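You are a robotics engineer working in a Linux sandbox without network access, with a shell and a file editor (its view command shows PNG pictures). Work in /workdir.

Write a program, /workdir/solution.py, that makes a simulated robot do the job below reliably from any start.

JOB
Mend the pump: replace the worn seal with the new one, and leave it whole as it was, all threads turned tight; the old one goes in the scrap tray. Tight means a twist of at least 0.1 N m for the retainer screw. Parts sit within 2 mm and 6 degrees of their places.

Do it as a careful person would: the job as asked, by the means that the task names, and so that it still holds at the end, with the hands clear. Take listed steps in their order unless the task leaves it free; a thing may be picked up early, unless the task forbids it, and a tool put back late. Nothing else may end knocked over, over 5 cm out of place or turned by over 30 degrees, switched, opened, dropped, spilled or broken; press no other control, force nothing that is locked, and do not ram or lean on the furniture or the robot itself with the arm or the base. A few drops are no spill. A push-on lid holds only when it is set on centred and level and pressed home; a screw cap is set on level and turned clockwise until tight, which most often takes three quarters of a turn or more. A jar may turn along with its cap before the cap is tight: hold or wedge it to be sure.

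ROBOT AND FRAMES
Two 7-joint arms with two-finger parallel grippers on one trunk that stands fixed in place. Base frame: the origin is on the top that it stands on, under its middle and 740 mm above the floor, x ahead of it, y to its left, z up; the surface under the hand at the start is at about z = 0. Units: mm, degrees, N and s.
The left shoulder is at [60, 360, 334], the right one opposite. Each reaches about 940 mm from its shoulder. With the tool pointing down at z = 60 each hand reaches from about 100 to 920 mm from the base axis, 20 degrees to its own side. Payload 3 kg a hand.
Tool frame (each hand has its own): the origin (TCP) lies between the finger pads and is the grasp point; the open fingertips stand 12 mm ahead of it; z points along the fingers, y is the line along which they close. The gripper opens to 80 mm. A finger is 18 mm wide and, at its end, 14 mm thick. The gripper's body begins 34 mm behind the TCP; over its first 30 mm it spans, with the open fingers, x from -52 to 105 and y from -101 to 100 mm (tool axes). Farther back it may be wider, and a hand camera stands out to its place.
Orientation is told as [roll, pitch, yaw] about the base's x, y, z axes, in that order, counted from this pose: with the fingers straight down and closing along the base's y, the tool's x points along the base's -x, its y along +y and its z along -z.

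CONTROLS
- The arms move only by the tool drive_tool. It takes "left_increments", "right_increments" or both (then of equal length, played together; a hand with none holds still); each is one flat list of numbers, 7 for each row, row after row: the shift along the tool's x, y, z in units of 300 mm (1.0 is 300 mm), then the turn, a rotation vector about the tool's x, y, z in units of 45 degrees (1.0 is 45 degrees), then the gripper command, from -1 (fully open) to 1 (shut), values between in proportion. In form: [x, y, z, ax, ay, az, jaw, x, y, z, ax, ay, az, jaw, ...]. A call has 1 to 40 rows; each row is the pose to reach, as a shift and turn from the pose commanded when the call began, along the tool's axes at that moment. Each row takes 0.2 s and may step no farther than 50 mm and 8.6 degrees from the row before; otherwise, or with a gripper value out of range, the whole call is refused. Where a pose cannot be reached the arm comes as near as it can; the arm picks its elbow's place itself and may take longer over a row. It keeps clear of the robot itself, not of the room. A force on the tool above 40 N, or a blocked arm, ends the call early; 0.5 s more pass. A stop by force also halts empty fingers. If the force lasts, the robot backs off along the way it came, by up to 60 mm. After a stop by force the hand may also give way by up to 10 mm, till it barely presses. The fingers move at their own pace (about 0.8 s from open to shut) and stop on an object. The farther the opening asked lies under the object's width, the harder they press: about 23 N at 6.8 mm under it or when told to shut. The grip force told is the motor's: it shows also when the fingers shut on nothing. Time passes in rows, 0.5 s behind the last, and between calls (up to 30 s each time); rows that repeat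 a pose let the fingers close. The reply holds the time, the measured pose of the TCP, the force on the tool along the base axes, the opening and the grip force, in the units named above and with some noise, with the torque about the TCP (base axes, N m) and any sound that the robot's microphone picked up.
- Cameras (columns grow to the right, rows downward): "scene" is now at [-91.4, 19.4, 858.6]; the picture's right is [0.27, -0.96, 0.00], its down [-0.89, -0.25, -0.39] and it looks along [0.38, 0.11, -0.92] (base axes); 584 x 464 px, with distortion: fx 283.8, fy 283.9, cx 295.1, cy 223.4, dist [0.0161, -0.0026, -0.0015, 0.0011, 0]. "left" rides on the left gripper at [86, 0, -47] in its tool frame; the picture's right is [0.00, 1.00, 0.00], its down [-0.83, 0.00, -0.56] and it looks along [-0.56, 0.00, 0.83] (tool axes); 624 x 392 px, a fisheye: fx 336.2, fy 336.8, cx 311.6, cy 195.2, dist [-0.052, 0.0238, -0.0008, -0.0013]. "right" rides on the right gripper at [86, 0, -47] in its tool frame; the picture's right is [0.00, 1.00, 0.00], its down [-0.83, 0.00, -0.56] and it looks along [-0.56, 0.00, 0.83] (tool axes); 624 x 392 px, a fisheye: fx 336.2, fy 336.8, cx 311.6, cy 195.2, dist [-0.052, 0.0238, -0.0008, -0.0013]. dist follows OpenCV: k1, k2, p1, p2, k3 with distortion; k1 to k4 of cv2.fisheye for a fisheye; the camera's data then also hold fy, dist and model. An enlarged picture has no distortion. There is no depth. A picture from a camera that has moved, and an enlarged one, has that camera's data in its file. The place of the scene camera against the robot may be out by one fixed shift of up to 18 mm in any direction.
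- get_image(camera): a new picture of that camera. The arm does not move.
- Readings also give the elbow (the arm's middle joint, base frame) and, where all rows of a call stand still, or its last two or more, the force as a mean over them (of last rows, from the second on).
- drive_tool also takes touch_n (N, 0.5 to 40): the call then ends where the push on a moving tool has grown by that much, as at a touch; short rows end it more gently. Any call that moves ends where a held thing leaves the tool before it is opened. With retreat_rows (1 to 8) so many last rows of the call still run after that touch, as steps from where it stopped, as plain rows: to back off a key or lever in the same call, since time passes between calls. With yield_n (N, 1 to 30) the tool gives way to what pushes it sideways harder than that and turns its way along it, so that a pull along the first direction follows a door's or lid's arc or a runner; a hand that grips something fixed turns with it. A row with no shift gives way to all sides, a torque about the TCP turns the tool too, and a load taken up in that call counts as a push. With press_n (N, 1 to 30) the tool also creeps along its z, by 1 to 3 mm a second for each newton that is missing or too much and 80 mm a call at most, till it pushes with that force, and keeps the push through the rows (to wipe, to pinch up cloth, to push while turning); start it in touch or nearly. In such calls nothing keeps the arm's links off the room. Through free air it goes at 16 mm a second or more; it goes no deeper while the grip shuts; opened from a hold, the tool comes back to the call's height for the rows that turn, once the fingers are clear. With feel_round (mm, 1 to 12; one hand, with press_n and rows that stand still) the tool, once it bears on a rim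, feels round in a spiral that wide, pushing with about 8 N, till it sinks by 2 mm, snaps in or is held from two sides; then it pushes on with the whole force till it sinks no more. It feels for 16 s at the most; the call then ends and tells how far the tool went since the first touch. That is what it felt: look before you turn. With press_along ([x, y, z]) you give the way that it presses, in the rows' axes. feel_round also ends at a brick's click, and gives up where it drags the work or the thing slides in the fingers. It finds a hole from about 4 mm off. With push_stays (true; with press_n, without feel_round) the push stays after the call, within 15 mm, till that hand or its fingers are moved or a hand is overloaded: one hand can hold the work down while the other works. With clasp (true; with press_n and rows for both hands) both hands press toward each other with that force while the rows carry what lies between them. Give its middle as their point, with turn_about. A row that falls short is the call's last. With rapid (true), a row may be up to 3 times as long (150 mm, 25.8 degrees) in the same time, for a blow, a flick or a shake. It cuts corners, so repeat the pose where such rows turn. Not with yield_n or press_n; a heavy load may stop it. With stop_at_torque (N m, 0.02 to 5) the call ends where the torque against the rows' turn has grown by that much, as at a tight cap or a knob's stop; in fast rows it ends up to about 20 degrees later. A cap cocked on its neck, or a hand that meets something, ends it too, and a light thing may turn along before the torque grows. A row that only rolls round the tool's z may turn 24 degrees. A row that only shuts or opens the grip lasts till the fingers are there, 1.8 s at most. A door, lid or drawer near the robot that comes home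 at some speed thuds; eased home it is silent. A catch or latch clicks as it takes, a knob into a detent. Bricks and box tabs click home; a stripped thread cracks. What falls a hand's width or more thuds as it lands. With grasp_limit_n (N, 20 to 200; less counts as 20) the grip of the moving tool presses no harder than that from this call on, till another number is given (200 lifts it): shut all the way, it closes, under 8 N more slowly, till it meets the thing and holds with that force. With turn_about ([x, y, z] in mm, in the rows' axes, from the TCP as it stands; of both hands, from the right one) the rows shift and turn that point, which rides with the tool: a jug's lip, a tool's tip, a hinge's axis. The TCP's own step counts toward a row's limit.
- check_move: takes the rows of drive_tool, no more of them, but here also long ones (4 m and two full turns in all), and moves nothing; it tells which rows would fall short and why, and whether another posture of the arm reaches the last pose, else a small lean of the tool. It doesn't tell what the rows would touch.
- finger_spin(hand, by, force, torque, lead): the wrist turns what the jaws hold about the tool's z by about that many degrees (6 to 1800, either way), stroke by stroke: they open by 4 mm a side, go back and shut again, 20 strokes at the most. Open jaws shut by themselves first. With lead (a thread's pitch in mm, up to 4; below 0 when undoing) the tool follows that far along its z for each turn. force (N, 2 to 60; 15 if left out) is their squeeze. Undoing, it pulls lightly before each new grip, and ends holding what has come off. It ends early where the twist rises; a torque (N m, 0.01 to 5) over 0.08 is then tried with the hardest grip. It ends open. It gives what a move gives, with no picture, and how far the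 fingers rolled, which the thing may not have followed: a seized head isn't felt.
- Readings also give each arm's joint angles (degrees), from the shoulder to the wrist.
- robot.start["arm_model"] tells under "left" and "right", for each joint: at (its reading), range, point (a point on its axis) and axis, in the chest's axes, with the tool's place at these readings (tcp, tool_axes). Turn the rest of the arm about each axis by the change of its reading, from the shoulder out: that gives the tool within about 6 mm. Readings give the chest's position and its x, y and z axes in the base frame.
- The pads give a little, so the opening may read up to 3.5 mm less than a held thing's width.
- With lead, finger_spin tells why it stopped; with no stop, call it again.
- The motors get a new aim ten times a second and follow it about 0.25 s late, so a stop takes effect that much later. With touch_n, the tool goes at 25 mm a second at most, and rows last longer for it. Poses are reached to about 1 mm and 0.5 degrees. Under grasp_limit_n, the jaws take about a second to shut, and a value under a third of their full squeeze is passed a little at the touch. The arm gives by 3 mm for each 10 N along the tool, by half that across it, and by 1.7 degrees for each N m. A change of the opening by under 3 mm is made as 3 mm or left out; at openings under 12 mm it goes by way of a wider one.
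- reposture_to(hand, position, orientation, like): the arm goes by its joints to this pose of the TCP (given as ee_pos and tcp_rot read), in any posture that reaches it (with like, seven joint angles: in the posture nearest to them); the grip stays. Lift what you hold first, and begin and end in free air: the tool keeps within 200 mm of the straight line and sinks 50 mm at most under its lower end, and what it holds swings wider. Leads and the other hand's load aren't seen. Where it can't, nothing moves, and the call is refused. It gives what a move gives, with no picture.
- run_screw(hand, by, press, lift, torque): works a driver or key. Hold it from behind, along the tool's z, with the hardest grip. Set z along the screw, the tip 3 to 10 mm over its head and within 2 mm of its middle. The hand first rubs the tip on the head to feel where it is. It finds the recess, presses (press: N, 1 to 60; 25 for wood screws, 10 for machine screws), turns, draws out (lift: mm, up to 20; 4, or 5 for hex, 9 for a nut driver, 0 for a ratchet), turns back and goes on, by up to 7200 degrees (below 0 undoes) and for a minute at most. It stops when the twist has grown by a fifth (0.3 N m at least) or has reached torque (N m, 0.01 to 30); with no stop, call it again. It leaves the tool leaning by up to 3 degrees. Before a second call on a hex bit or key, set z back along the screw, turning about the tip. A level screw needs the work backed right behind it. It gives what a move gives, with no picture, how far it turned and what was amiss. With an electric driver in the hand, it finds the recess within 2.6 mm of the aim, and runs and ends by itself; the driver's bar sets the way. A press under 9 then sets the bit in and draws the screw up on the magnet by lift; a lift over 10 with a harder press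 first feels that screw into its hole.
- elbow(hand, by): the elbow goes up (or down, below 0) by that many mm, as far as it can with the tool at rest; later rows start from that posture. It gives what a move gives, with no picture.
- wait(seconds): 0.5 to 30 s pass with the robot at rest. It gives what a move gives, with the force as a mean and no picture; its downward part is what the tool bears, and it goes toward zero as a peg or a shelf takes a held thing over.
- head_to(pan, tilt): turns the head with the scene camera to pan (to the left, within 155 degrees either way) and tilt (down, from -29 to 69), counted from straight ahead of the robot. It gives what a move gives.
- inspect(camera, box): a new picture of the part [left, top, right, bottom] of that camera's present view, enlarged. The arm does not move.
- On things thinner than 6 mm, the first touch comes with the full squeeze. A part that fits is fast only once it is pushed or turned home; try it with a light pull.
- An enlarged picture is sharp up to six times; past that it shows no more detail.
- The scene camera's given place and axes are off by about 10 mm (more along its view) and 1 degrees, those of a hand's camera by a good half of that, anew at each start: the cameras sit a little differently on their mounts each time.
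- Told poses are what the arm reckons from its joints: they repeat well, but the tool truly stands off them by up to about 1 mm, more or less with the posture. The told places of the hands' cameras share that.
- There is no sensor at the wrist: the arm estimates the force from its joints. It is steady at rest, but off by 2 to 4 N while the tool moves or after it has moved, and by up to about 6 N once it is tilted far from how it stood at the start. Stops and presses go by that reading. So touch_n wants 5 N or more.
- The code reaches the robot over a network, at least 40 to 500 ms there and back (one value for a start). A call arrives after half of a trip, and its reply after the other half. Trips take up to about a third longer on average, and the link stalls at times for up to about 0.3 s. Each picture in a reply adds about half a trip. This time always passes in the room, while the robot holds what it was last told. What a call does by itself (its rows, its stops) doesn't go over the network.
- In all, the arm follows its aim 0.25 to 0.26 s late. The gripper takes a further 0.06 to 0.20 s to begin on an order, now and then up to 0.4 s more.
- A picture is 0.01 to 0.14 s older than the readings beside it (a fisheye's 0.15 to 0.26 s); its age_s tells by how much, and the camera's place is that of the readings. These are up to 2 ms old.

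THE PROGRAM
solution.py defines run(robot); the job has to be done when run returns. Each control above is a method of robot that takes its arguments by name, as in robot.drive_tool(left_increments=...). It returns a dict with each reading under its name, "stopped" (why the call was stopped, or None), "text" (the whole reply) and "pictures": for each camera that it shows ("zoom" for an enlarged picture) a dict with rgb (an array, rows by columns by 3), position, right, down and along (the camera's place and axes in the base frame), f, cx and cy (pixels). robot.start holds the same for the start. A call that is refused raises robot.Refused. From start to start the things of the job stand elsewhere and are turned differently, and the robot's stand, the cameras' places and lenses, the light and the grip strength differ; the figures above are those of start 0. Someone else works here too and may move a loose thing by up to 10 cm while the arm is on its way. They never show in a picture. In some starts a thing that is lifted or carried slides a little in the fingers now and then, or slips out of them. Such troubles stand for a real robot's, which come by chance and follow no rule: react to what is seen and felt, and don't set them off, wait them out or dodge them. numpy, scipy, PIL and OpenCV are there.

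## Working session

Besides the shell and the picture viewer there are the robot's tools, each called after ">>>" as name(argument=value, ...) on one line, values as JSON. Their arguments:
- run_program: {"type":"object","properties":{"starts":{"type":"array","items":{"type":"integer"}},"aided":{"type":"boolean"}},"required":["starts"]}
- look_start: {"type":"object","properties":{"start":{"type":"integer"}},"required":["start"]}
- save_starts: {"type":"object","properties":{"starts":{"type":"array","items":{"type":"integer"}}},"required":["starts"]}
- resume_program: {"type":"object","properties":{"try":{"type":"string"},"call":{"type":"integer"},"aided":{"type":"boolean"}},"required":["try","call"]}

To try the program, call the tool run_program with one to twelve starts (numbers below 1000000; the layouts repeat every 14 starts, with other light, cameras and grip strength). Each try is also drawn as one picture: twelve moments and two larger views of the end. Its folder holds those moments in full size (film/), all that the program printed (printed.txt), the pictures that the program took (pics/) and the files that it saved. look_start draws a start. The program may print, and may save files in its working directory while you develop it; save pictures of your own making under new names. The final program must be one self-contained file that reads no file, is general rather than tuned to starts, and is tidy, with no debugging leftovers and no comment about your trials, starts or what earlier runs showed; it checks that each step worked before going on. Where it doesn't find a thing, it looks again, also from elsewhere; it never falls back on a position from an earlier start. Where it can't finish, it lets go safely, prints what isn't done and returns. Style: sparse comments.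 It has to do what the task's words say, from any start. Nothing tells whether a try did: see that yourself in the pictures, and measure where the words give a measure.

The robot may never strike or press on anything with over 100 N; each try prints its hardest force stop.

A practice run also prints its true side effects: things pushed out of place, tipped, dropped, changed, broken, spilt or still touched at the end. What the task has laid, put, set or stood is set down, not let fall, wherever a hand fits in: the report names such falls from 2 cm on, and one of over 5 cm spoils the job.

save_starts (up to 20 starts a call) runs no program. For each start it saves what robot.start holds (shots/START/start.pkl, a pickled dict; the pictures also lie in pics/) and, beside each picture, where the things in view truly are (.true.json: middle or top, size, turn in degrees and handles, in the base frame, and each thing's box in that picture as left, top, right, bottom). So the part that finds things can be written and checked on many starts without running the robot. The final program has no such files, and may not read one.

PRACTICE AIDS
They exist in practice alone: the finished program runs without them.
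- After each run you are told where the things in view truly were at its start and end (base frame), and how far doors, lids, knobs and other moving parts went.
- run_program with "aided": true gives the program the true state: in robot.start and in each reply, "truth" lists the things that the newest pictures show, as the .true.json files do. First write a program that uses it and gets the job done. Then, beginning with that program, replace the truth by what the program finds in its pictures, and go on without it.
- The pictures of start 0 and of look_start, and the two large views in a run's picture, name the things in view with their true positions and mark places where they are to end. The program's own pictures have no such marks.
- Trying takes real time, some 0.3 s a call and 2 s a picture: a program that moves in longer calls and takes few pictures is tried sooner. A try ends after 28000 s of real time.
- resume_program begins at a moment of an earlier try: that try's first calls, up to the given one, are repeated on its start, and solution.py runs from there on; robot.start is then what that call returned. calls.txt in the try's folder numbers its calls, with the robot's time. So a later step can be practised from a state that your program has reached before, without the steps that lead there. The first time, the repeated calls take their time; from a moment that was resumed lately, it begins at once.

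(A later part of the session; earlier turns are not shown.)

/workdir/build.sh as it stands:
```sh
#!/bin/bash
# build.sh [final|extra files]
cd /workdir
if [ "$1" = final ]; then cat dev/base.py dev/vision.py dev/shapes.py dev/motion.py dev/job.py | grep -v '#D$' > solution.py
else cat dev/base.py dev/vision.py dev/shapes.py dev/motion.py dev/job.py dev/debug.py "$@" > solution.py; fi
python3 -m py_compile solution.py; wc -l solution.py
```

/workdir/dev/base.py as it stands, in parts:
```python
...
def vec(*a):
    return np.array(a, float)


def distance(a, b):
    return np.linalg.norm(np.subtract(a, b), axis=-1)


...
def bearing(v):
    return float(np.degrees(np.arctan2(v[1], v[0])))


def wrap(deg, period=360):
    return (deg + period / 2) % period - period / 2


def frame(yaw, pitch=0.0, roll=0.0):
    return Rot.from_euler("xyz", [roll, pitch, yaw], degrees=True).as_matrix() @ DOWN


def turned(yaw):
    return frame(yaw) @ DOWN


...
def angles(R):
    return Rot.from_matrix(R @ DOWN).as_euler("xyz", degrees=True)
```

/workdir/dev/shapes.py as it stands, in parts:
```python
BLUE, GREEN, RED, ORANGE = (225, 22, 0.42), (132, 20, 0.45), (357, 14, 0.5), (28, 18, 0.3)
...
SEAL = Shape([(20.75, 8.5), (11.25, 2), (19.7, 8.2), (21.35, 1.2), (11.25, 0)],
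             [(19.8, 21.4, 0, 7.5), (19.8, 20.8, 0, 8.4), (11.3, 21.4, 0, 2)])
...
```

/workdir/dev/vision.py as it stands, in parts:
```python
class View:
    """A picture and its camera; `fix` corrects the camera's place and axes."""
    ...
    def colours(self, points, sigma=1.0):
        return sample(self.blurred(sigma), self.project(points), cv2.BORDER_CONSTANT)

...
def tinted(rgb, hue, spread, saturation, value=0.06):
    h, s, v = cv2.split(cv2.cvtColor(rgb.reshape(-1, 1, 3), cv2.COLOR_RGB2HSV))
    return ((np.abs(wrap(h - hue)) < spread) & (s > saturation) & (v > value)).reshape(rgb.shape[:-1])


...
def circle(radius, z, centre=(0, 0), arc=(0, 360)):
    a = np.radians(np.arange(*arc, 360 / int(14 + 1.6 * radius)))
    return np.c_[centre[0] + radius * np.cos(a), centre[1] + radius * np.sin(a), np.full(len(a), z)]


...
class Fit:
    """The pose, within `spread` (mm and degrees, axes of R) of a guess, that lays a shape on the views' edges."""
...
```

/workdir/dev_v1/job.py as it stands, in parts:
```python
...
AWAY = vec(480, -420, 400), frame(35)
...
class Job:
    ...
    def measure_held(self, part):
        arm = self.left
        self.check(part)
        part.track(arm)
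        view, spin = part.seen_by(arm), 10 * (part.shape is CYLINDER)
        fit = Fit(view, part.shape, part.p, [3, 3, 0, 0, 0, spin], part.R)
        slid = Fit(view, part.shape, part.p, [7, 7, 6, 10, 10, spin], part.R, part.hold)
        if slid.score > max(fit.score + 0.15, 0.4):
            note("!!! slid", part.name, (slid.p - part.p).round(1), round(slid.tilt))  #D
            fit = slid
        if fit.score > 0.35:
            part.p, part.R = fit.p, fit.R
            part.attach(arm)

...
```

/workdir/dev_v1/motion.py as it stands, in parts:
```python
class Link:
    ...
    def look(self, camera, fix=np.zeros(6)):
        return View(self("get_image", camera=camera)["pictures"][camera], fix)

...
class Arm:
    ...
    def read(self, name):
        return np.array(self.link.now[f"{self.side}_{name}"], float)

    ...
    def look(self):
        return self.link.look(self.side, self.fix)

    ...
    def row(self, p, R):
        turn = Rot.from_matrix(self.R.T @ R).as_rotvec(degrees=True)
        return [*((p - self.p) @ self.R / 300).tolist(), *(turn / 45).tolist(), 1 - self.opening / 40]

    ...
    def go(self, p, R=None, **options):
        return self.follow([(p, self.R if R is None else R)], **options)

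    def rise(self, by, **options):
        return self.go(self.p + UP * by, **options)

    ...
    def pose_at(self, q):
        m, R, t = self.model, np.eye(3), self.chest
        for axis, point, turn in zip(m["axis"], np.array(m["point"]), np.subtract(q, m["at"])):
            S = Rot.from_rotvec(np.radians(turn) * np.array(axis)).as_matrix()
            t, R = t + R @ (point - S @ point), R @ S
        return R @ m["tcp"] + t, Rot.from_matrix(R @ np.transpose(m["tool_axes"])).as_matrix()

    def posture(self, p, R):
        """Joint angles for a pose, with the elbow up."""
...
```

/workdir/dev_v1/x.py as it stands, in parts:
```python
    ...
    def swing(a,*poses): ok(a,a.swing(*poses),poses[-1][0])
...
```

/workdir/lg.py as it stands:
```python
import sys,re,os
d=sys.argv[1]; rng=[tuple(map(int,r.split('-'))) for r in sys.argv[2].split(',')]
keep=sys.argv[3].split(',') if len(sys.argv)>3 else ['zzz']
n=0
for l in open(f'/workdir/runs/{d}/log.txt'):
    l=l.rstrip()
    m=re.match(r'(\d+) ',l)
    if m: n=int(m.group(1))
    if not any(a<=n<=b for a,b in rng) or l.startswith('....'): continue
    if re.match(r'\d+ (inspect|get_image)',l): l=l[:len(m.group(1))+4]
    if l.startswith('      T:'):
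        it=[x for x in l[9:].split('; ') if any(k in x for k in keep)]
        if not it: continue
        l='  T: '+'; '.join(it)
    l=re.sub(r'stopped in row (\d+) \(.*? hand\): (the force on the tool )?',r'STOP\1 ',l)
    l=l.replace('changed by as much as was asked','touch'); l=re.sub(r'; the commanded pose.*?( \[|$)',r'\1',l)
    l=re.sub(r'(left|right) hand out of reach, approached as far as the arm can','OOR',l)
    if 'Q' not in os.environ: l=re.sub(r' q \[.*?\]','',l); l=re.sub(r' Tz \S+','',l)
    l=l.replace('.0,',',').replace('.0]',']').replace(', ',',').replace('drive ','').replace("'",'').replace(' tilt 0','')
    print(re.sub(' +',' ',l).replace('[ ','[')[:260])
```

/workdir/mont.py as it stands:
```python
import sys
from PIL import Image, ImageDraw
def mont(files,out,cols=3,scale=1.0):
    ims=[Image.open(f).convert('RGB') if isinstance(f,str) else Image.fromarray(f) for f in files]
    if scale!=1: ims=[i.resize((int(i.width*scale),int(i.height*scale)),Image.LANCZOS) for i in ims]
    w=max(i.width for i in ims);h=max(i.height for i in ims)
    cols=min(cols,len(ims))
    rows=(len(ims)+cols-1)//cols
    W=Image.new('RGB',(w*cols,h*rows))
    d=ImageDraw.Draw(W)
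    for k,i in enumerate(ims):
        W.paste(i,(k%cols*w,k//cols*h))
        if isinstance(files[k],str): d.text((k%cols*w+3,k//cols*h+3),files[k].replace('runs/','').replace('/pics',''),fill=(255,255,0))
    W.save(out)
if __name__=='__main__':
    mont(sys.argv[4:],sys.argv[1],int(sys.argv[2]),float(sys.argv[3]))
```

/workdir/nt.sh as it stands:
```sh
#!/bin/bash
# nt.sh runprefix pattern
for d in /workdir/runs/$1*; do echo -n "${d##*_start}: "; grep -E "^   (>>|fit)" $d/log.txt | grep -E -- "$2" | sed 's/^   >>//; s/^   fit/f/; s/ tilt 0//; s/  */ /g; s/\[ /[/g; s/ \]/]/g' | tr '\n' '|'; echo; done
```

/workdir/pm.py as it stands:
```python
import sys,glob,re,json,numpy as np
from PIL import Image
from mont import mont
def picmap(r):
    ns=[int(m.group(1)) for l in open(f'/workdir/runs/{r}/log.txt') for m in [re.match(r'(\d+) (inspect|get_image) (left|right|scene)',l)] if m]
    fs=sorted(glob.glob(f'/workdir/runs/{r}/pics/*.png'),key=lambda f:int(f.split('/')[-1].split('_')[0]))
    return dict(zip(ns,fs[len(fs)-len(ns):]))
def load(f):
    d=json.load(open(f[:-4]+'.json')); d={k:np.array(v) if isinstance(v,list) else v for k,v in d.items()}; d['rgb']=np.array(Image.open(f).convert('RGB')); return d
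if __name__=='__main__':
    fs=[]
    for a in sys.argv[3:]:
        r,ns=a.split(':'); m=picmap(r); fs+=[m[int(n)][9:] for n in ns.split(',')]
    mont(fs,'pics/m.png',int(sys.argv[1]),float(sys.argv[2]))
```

View /workdir/pics/m.png

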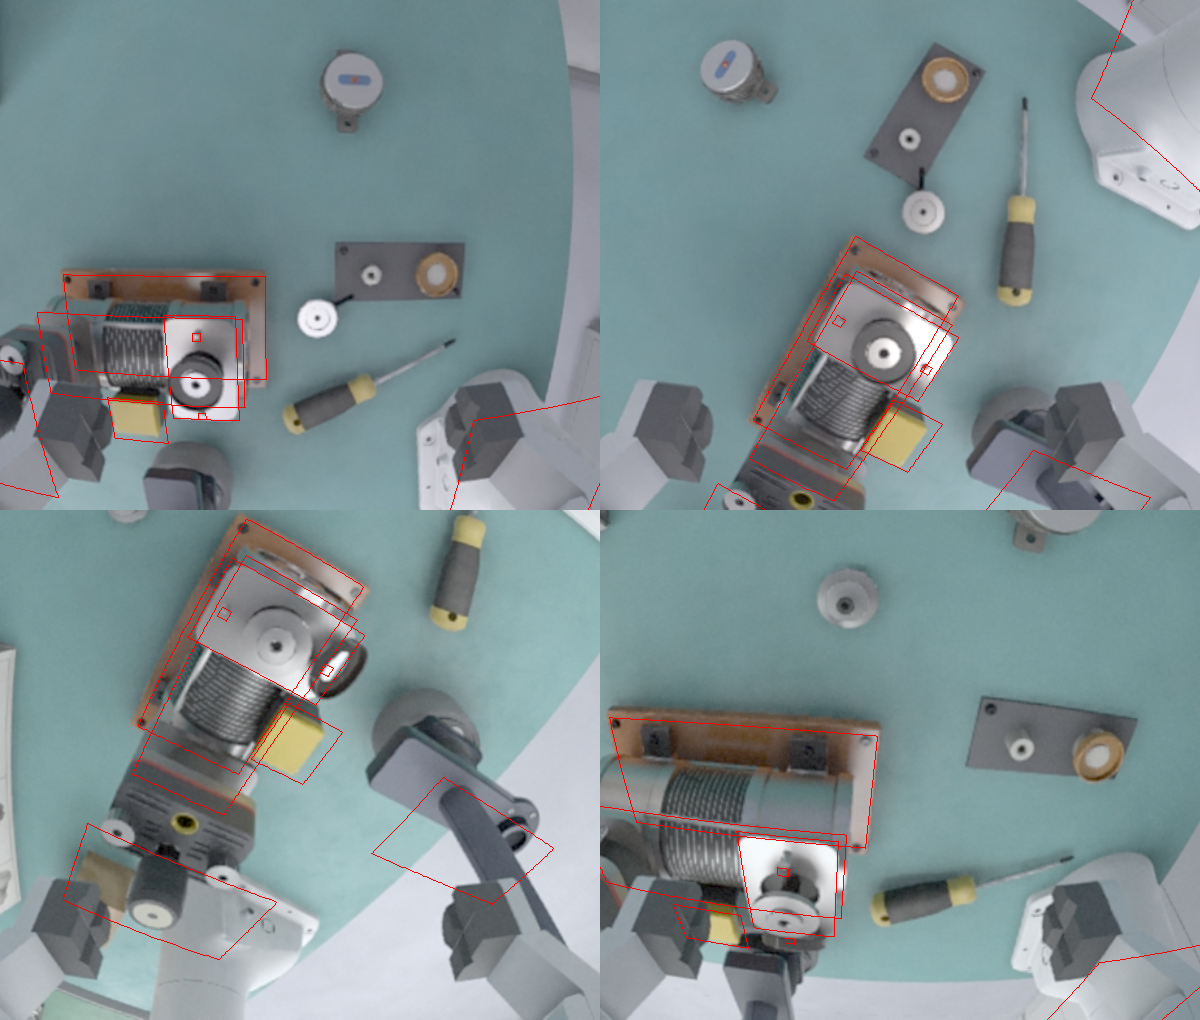

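```bash
cd /workdir && grep -h "check_move" runs/*/log.txt | sed 's/^[0-9]* //; s/[0-9.]\+/N/g' | sort | uniq -c | sort -rn | head -8 | cut -c1-330; grep -rhi -o ".\{80\}posture.\{120\}" runs/*/log.txt runs/*/printed.txt | grep -v repos | sed 's/[0-9.]\+/N/g' | sort | uniq -c | sort -rn | head -5; python3 lg.py 020_start3 124-137; python3 - <<'E'
exec(open('off.py').read())
import time
for arm,p,R in [(L,vec(190,-40,160),frame(y,pt)) for y in (120,150,180) for pt in (-45,)]+[(L,vec(340,-60,10),frame(y,45)) for y in (120,180,240,300,0,60)]+[(L,vec(430,-170,30),frame(120,-30))]+[(L,vec(x,0,z),frame(-90,-85)) for x,z in ((450,350),(520,250))]+[(Rt,vec(x,0,z),frame(-90,-85)@np.diag([1,-1,-1])@turned(s)) for x,z in ((450,350),(520,250)) for s in (90,-90)]:
    t=time.time(); q=arm.posture(p,R); p1,R1=arm.pose_at(q); print(p,angles(R).round(),R[:,2],q.round(),distance(p,p1).round(1),round(time.time()-t,2))
E
```

```text
     18 check_move every row is in reach
      3 check_move left hand would fall short: row N, N, N (row N: the arm would meet the other arm; short by N mm and N degrees; no clear posture reaches the last pose from here; it does with the tool turned by [-
124 l 223.0 [320.1,-81.1,230.1] [0.1,0.2,-175] F [-0.2,0.2,-0.3] g 48.1 0.0
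125 l 224.0 [320.1,-81,230] [0,0.2,-175.1] F [-0.1,-0.1,-0.7] g 48.1 0.0
 >>125 !!! search new seal
126 get
127 ins
 fit127 SEAL 2 [249.5 -260.8 16.3] [-1.1 -0.8 0. ] yaw 0.0 score 0.73
128 check_move every row is in reach
129 l 227.8 [249.5,-261.2,74.8] [0.1,-0.3,-175] F [0.7,0.7,0.9] g 61.0 0.1
130 ins
 fit130 SEAL 2 [250.1 -260.7 16.3] [0.5 0.1 0. ] yaw 0.0 score 0.82
131 l 229.1 [249.4,-260.5,63.4] [-0.1,0.1,-175] F [1.1,1.1,1.5] g 61.0 0.1
132 l 231.7 [250,-260.6,30.2] [-0.1,0.1,-175] F [1.1,0,0] g 61.0 0.0 {touch_n: 12}
133 l 232.9 [250,-260.4,30.1] [-0.1,0.1,-175] F [1.1,0,0.2] g 42.1 11.1 {grasp_limit_n: 200}
134 l 234.8 [250.1,-260.7,40.6] [-0.1,0.1,-175] F [-0.1,-0.3,-0.4] g 42.1 11.4
135 l 235.9 [250.1,-260.8,51.1] [-0.1,0.1,-175] F [0.1,-0.1,-0.3] g 42.1 11.7
136 l 240.3 [320.9,-81.1,229.5] [0.3,-0.2,120.6] F [0.9,0.1,0.1] g 42.1 11.1
137 l 242.3 [190.4,-40.3,169.2] [-0.4,0.3,120.4] F [2.6,1.9,0.2] g 42.1 11.5
[190. -40. 160.] [  0. -45. 120.] [-0.4  0.6 -0.7] [  69.   20.   -0.  118.    6.   86. -174.] 0.0 0.09
[190. -40. 160.] [  0. -45. 150.] [-0.6  0.4 -0.7] [  62.   17.   -0.  125.   22.   80. -160.] 0.0 0.03
[190. -40. 160.] [  0. -45. 180.] [-0.7  0.  -0.7] [  58.   10.    0.  136.   40.   68. -149.] 0.0 0.02
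[340. -60.  10.] [  0.  45. 120.] [ 0.4 -0.6 -0.7] [  37.   39.   16.  144.   -0.  -33. -194.] 15.8 0.05
[340. -60.  10.] [  0.  45. 180.] [ 0.7 -0.  -0.7] [ 64.  32.   0. 131. -99.  40. -24.] 0.0 0.04
[340. -60.  10.] [   0.   45. -120.] [ 0.4  0.6 -0.7] [ 67.  42.  -0. 111. -39.  64. -24.] 0.0 0.04
[340. -60.  10.] [  0.  45. -60.] [-0.4  0.6 -0.7] [57. 49. -0. 94. -2. 82. -2.] 0.0 0.03
[340. -60.  10.] [ 0. 45.  0.] [-0.7  0.  -0.7] [ 46.  43.   0. 108.  34.  68.  22.] 0.0 0.05
[340. -60.  10.] [ 0. 45. 60.] [-0.4 -0.6 -0.7] [ 48.  33.   0. 129.  89.  42.  25.] 0.0 0.08
[ 430. -170.   30.] [  0. -30. 120.] [-0.2  0.4 -0.9] [  56.   61.   -0.   66.   -2.   83. -183.] 0.0 0.06
[450.   0. 350.] [  0. -85. -90.] [ 0.  -1.  -0.1] [  26.   -7.   -0.  143.  106.   69. -139.] 0.0 0.03
[520.   0. 250.] [  0. -85. -90.] [ 0.  -1.  -0.1] [  21.   15.    0.  131.  105.   74. -148.] 0.0 0.03
[450.   0. 350.] [95.  0.  0.] [-0.   1.   0.1] [ 24.  -3.  -0. 144. 112.  80. -55.] 0.0 0.03
[450.   0. 350.] [ -95.    0. -180.] [-0.   1.   0.1] [111. -29. -83. 143. 100.  55. 119.] 0.1 0.05
[520.   0. 250.] [95.  0.  0.] [-0.   1.   0.1] [ 19.  20.  -0. 131. 109.  85. -62.] 0.0 0.03
[520.   0. 250.] [ -95.    0. -180.] [-0.   1.   0.1] [ 19.  20.   0. 131. 109.  85. 118.] 0.0 0.05
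```

```bash
cd /workdir && ./nt.sh 020 '[0-9] screw' | cut -c1-330 | head -5; cat > t2.py <<'E'
exec(open('off.py').read())
import collections
st=collections.defaultdict(list)
for d in sorted(glob.glob('runs/020_*')):
    r=d[5:]; F=pickle.load(open(d+'/fits.pkl','rb')); pm_=picmap(r)
    for f in F:
        if f['shape'] not in ('CYLINDER','SEAL','RETAINER') or f['score']<.5: continue
        v=View(load(pm_[f['n']]),f['fix']); sh=globals()[f['shape']]
        g=Fit(v,sh,f['p'],f['spread'],*f['args'])
        col=v.colours(g.p+circle(16,2 if sh is SEAL else 6)); orange=tinted(col,*ORANGE).mean()
        name=f['shape']+('o' if orange>.5 else '')+str(len(f['spread']))+('P' if f['p'][2]>100 else 'B')
        st[name].append((f['score'],g.score,distance(g.p,f['fp']),wrap(bearing(g.R[:,0])-bearing(f['fR'][:,0])),orange,np.median(col.max(-1)),np.median(col.max(-1))/np.median(v.rgb.max(-1))))
        if name=='CYLINDER6P' and f['spread'][2]==0: print(r,round(bearing(f['fR'][:,0]),1),round(bearing(g.R[:,0]),1),end='; ')
np.set_printoptions(precision=2); print()
for k,a in sorted(st.items()): print(k,len(a),np.min(a,0),np.max(a,0))
E
python3 t2.py
```

```text
1: 71 screw -2.7 (1.3, 0.02, 0) (2.8, 0.0, 0) (3.2, 0.03, 0) (3.2, 0.03, 0) 155.9 [0.4 0.9]|193 screw -0.2 (-3.1, 0.1, 0) (-9.2, 0.32, 0) (-9.2, 0.4, 1) 149.5 [0.8 0.7]|
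11: 71 screw -2.8 (0.7, 0.13, 0) (3.3, 0.06, 0) (3.3, 0.06, 0) 156.0 [0.7 0.6]|204 screw -2.7 (-5.9, -0.04, 0) (-8.9, 0.5, 0) (-8.9, 0.43, 1) 149.8 [0.2 0.5]|
12: 71 screw -2.8 (0.3, -0.1, 0) (3.0, -0.17, 0) (3.0, -0.12, 0) 155.7 [0.1 0.9]|197 screw 0.1 (-3.0, -0.12, 0) (-8.7, -0.06, 0) (-9.0, 0.29, 1) 149.7 [-0.4 1.]|
14: 73 screw -2.3 (0.7, -0.05, 0) (3.5, -0.04, 0) (3.5, -0.04, 0) 156.2 [0.4 1.2]|
2: 71 screw -2.9 (1.2, -0.01, 0) (3.0, -0.13, 0) (3.0, -0.04, 0) 155.7 [-0.2 -0.]|194 screw -2.6 (-5.7, -0.1, 0) (-9.1, 0.05, 0) (-9.0, 0.33, 1) 149.7 [-0.2 0.4]|
020_start1 -0.8 0.9; 020_start11 -1.4 -0.2; 020_start12 -0.8 0.7; 020_start2 4.0 1.8; 020_start3 -1.0 0.0; 020_start39 -1.4 0.0; 020_start40 -0.3 0.3; 020_start5 -2.9 0.6; 020_start7 -2.7 0.5; 020_start8 -1.4 0.1; 
CYLINDER2B 24 [0.73 0.66 0.   0.   0.   0.11 0.28] [0.9  0.81 0.04 0.   0.05 0.58 1.39]
CYLINDER2P 22 [0.7  0.61 0.   0.   0.   0.13 0.52] [0.86 0.74 0.05 0.   0.   0.21 0.84]
CYLINDER6P 21 [ 0.54  0.4   0.02 -2.11  0.    0.09  0.33] [0.75 0.65 0.79 3.51 0.   0.15 0.43]
RETAINER2B 22 [0.69 0.68 0.   0.   0.   0.43 1.35] [0.98 0.97 0.01 0.   0.   0.74 2.67]
RETAINER2P 84 [0.53 0.52 0.   0.   0.   0.27 1.13] [0.91 0.9  0.04 0.   0.   0.82 3.38]
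RETAINER6P 17 [ 0.62  0.61  0.   -0.    0.    0.09  0.36] [0.73 0.73 0.31 0.   0.   0.2  0.62]
SEAL2P 12 [0.67 0.61 0.   0.   0.   0.15 0.7 ] [0.78 0.71 0.02 0.   0.   0.22 0.99]
SEALo2B 20 [0.7  0.64 0.   0.   0.9  0.29 1.  ] [0.86 0.79 0.03 0.   1.   0.55 1.4 ]
SEALo2P 10 [0.65 0.59 0.   0.   0.95 0.27 1.07] [0.74 0.66 0.02 0.   1.   0.38 1.29]
SEALo6P 20 [ 0.53  0.48  0.   -0.    0.77  0.22  0.87] [0.74 0.68 0.38 0.   0.97 0.3  1.15]
```

```bash
cd /workdir && sed -i 's/round(slid.tilt)/round(tilt(slid.R))/' dev/job.py && cat > dev/exp2.py <<'E'


def run(robot):
    job=Job(robot); arm=job.left; right=job.right
    try:
        R=frame(-90,-90); p=vec(450,0,350)
        right.swing(AWAY)
        arm.swing((p+[0,60,0],frame(0)))
        R2=R@np.diag([1,-1,-1])@turned(90)
        right.swing((p-[0,170,-100],R2)); right.look()
        arm.opening=60; arm.swing((p+[0,60,0],frame(-90))); right.look()
        arm.opening=42; arm.swing((p,R))
        right.opening=61; right.go(p-[0,80,0],R2); right.look()
        print(job.link("check_move",right_increments=right.row(p-[0,14,0],R2))["text"][:600])
        right.go(p-[0,14,0],R2,step=4,touch_n=8); right.look(); print(right.p,arm.p)
        right.go(p-[0,120,0],R2); right.swing(AWAY)
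        arm.swing((vec(480,-60,250),frame(-60)))
        for yaw,pitches in ((-60,(0,30,45,55,65,75)),(120,(-20,-30,-40,-55))):
            arm.swing((vec(480,-60,250),frame(yaw)))
            for t in pitches:
                arm.go(vec(480,-60,110),frame(yaw,t)); arm.go(vec(480,-60,0),frame(yaw,t),step=3,touch_n=6,rest=0); print(t,arm.p[2],end="; "); arm.rise(110-arm.p[2])
            arm.rise(140)
    except Exception: print(traceback.format_exc()[-400:])
E
./build.sh dev/exp2.py
```

```text
1196 solution.py
```

>>> run_program(starts=[0], aided=true)

```text
start 0: the program ran to its end; ended at 89 s after 33 calls; force stops 0; side effects: none; picture: runs/022_start0/film.png
truly, at the start (base frame, mm): new seal middle [250.0, -260.0, 20.0], turned -90.0 degrees; finned cylinder middle [190.0, -40.0, 134.0], turned -90.0 degrees; cup seal leaflet middle [483.0, 404.0, 133.0], turned -93.0 degrees; electric cross screwdriver middle [211.0, 390.0, 159.0], turned -90.0 degrees
truly, at the end (base frame, mm): new seal middle [250.0, -260.0, 20.0], turned -90.0 degrees; finned cylinder middle [190.0, -40.0, 134.0], turned -90.0 degrees; returned twin pump middle [181.0, 20.0, 120.0], turned -90.0 degrees; cross screwdriver middle [159.0, -224.0, 15.0], turned -97.0 degrees
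every row is in reach
[450.4 -13.9 349.8] [450.7   0.7 349.9]
0 12.4; 30 15.0; 45 15.0; 55 22.7; else R)], **options)
           ~~~~~~~~~~~^^^^^^^^^^^^^^^^^^^^^^^^^^^^^^^^^^^^^^^^^^^^^^
  File "solution.py", line 454, in follow
    return self.play(poses + poses[-1:] * rest, **options)
           ~~~~~~~~~^^^^^^^^^^^^^^^^^^^^^^^^^^^^^^^^^^^^^^
  File "solution.py", line 434, in play
    raise Trouble(stopped or f"the {self.side} arm falls short")
<run_path>.Trouble: the left arm falls short
```

```bash
cd /workdir && Q=1 python3 lg.py 022_start0 27-33; python3 pm.py 2 0.9 022_start0:$(grep get_image runs/022_start0/log.txt | cut -d' ' -f1 | paste -sd,)
```

```text
27 l 73.8 [479.9,-59.6,15] [0.1,45,-59.9] F [1.8,-0.7,-1.1] Tz 0.11 g 41.9 0.1 q [50,64,-3,64,-6,96,-10] {touch_n: 6} STOP34 touch
28 l 75.5 [480,-59.7,109.8] [0.2,44.9,-59.8] F [1.4,-1.4,-2.6] Tz 0.03 g 41.9 0.0 q [50,54,-3,68,-7,102,-11]
29 l 77.1 [479.8,-60.4,110.6] [0,54.9,-59.9] F [1.3,-1.7,-3] Tz -0.04 g 41.9 0.1 q [50,67,-3,47,-8,120,-13]
30 l 84.8 [483.9,-64.1,22.7] [-0.2,53.9,-60] F [1.6,-2.5,-1.8] Tz 0.05 g 41.9 0.1 q [50,84,-4,28,-7,121,-13] {touch_n: 6} STOP34 the arm was blocked (hand on something outside) [the left upper arm leant on something,up to 46 N,hardest press of base,trunk or ar
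31 l 86.6 [483.3,-63.6,108.8] [-0.2,54,-60] F [2.9,-1.8,-1.7] Tz 0.19 g 41.9 0.0 q [50,68,-4,46,-8,120,-13] [the left upper arm leant on something,up to 13 N,hardest press of base,trunk or arm so far: 44 N]
32 l 87.8 [483,-62.6,109.4] [-0.4,57.3,-60.1] F [3.5,-1.9,-2.1] Tz 0.21 g 41.9 0.1 q [50,79,-4,27,-8,131,-15] [OOR: row 2 (row 2: the arm is stretched; short by 2.0 mm and 5.0 degrees),hardest press of base,trunk or arm so far: 44 N]
33 l 89.3 [480.3,-60.9,100.8] [-0.1,57.9,-59.8] F [1.8,-2.1,-2.6] Tz 0.08 g 41.9 0.0 q [51,81,-8,24,-5,132,-16] {touch_n: 6} [OOR: row 4 (row 4: the arm is stretched; short by 4.0 mm and 0.0 degrees),hardest press of base,trunk or arm so far: 44 N]
```

View /workdir/pics/m.png

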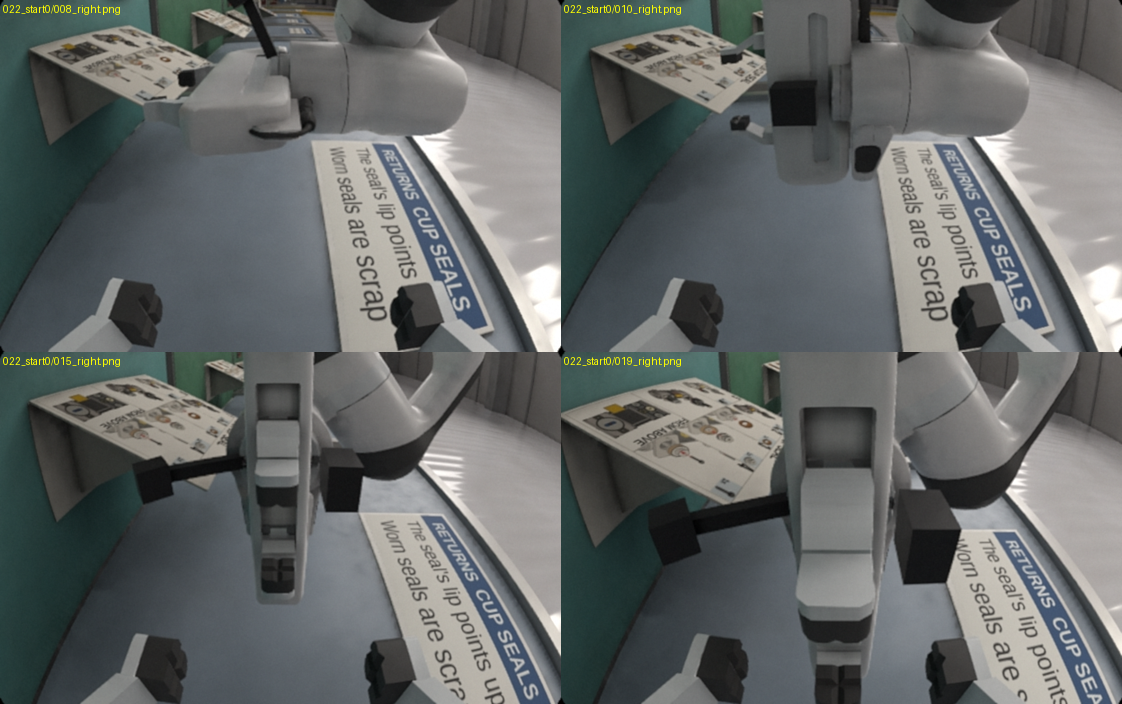

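```bash
cd /workdir && python3 - <<'E'
exec(open('off.py').read())
def joints(self,q):
    m, R, t = self.model, np.eye(3), self.chest; out=[]
    for axis, point, turn in zip(m["axis"], np.array(m["point"]), np.subtract(q, m["at"])):
        out.append(t+R@point)
        S = Rot.from_rotvec(np.radians(turn) * np.array(axis)).as_matrix()
        t, R = t + R @ (point - S @ point), R @ S
    return np.array(out).round()
print(joints(L,[50,84,-4,28,-7,121,-13])[2:].tolist()); print(joints(L,[50,64,-3,64,-6,96,-10])[2:].tolist())
for p in (vec(340,-60,15),vec(430,-170,34),vec(440,-40,15)):
  for y in (150,180,210,240,300,0,30):
    for pt in (50,):
        q=L.posture(p,frame(y,pt)); print(p,y,q.round(),distance(L.pose_at(q)[0],p).round(),joints(L,q)[4:,2])
E
grep -h "^30 " runs/022_start0/log.txt | cut -c150-600
```

```text
[[262.0, 119.0, 367.0], [272.0, 116.0, 285.0], [526.0, -175.0, 218.0], [526.0, -175.0, 218.0], [525.0, -134.0, 86.0]]
[[242.0, 142.0, 473.0], [269.0, 117.0, 399.0], [508.0, -143.0, 228.0], [508.0, -143.0, 228.0], [515.0, -123.0, 91.0]]
[340. -60.  15.] 150 [ 126.   70.  -53.  145.    0.  -33. -102.] 5.0 [141. 141.  81.]
[340. -60.  15.] 180 [  66.   32.    0.  131. -100.   45.  -21.] 0.0 [211. 211.  79.]
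[340. -60.  15.] 210 [ 69.  37.  -0. 122. -65.  56. -25.] 0.0 [209. 209.  79.]
[340. -60.  15.] 240 [ 68.  43.  -0. 108. -40.  70. -23.] 0.0 [210. 210.  79.]
[340. -60.  15.] 300 [57. 52. -0. 89. -2. 89. -2.] 0.0 [216. 216.  79.]
[340. -60.  15.] 0 [ 45.  45.   0. 105.  34.  74.  22.] 0.0 [211. 211.  79.]
[340. -60.  15.] 30 [ 43.  38.   0. 119.  58.  60.  26.] 0.0 [209. 209.  79.]
[ 430. -170.   34.] 150 [  56.   41.   -0.  110. -130.   26.  -29.] 0.0 [226. 226.  98.]
[ 430. -170.   34.] 180 [ 62.  43.  -0. 108. -90.  42. -40.] 0.0 [219. 219.  98.]
[ 430. -170.   34.] 210 [ 66.  49.  -0.  94. -60.  62. -42.] 0.0 [217. 217.  98.]
[ 430. -170.   34.] 240 [ 66.  61.  -0.  71. -38.  85. -37.] 0.0 [221. 221.  98.]
[ 430. -170.   34.] 300 [ 57.  83.  -4.  27.  -0. 116.  -5.] 16.0 [244. 244. 107.]
[ 430. -170.   34.] 0 [45. 66.  0. 60. 33. 93. 35.] 0.0 [223. 223.  98.]
[ 430. -170.   34.] 30 [44. 53. -0. 87. 52. 69. 41.] 0.0 [218. 218.  98.]
[440. -40.  15.] 150 [ 103.   62.  -47.  137.    0.  -33. -122.] 10.0 [134. 134.  87.]
[440. -40.  15.] 180 [  53.   35.   -0.  125. -110.   41.  -24.] 0.0 [210. 210.  79.]
[440. -40.  15.] 210 [ 58.  39.  -0. 117. -73.  53. -30.] 0.0 [207. 207.  79.]
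[440. -40.  15.] 240 [ 59.  46.  -0. 103. -46.  69. -29.] 0.0 [207. 207.  79.]
[440. -40.  15.] 300 [50. 60. -0. 74. -8. 96. -8.] 0.0 [215. 215.  79.]
[440. -40.  15.] 0 [37. 53.  0. 88. 28. 83. 22.] 0.0 [210. 210.  79.]
[440. -40.  15.] 30 [ 34.  45.  -0. 104.  48.  67.  29.] 0.0 [207. 207.  79.]
ed in row 34 (left hand): the arm was blocked (hand on something outside); the commanded pose is now the  ['the left upper arm leant on something, up to 46 N', 'hardest press of base, trunk or arm so far: 44 N']
```

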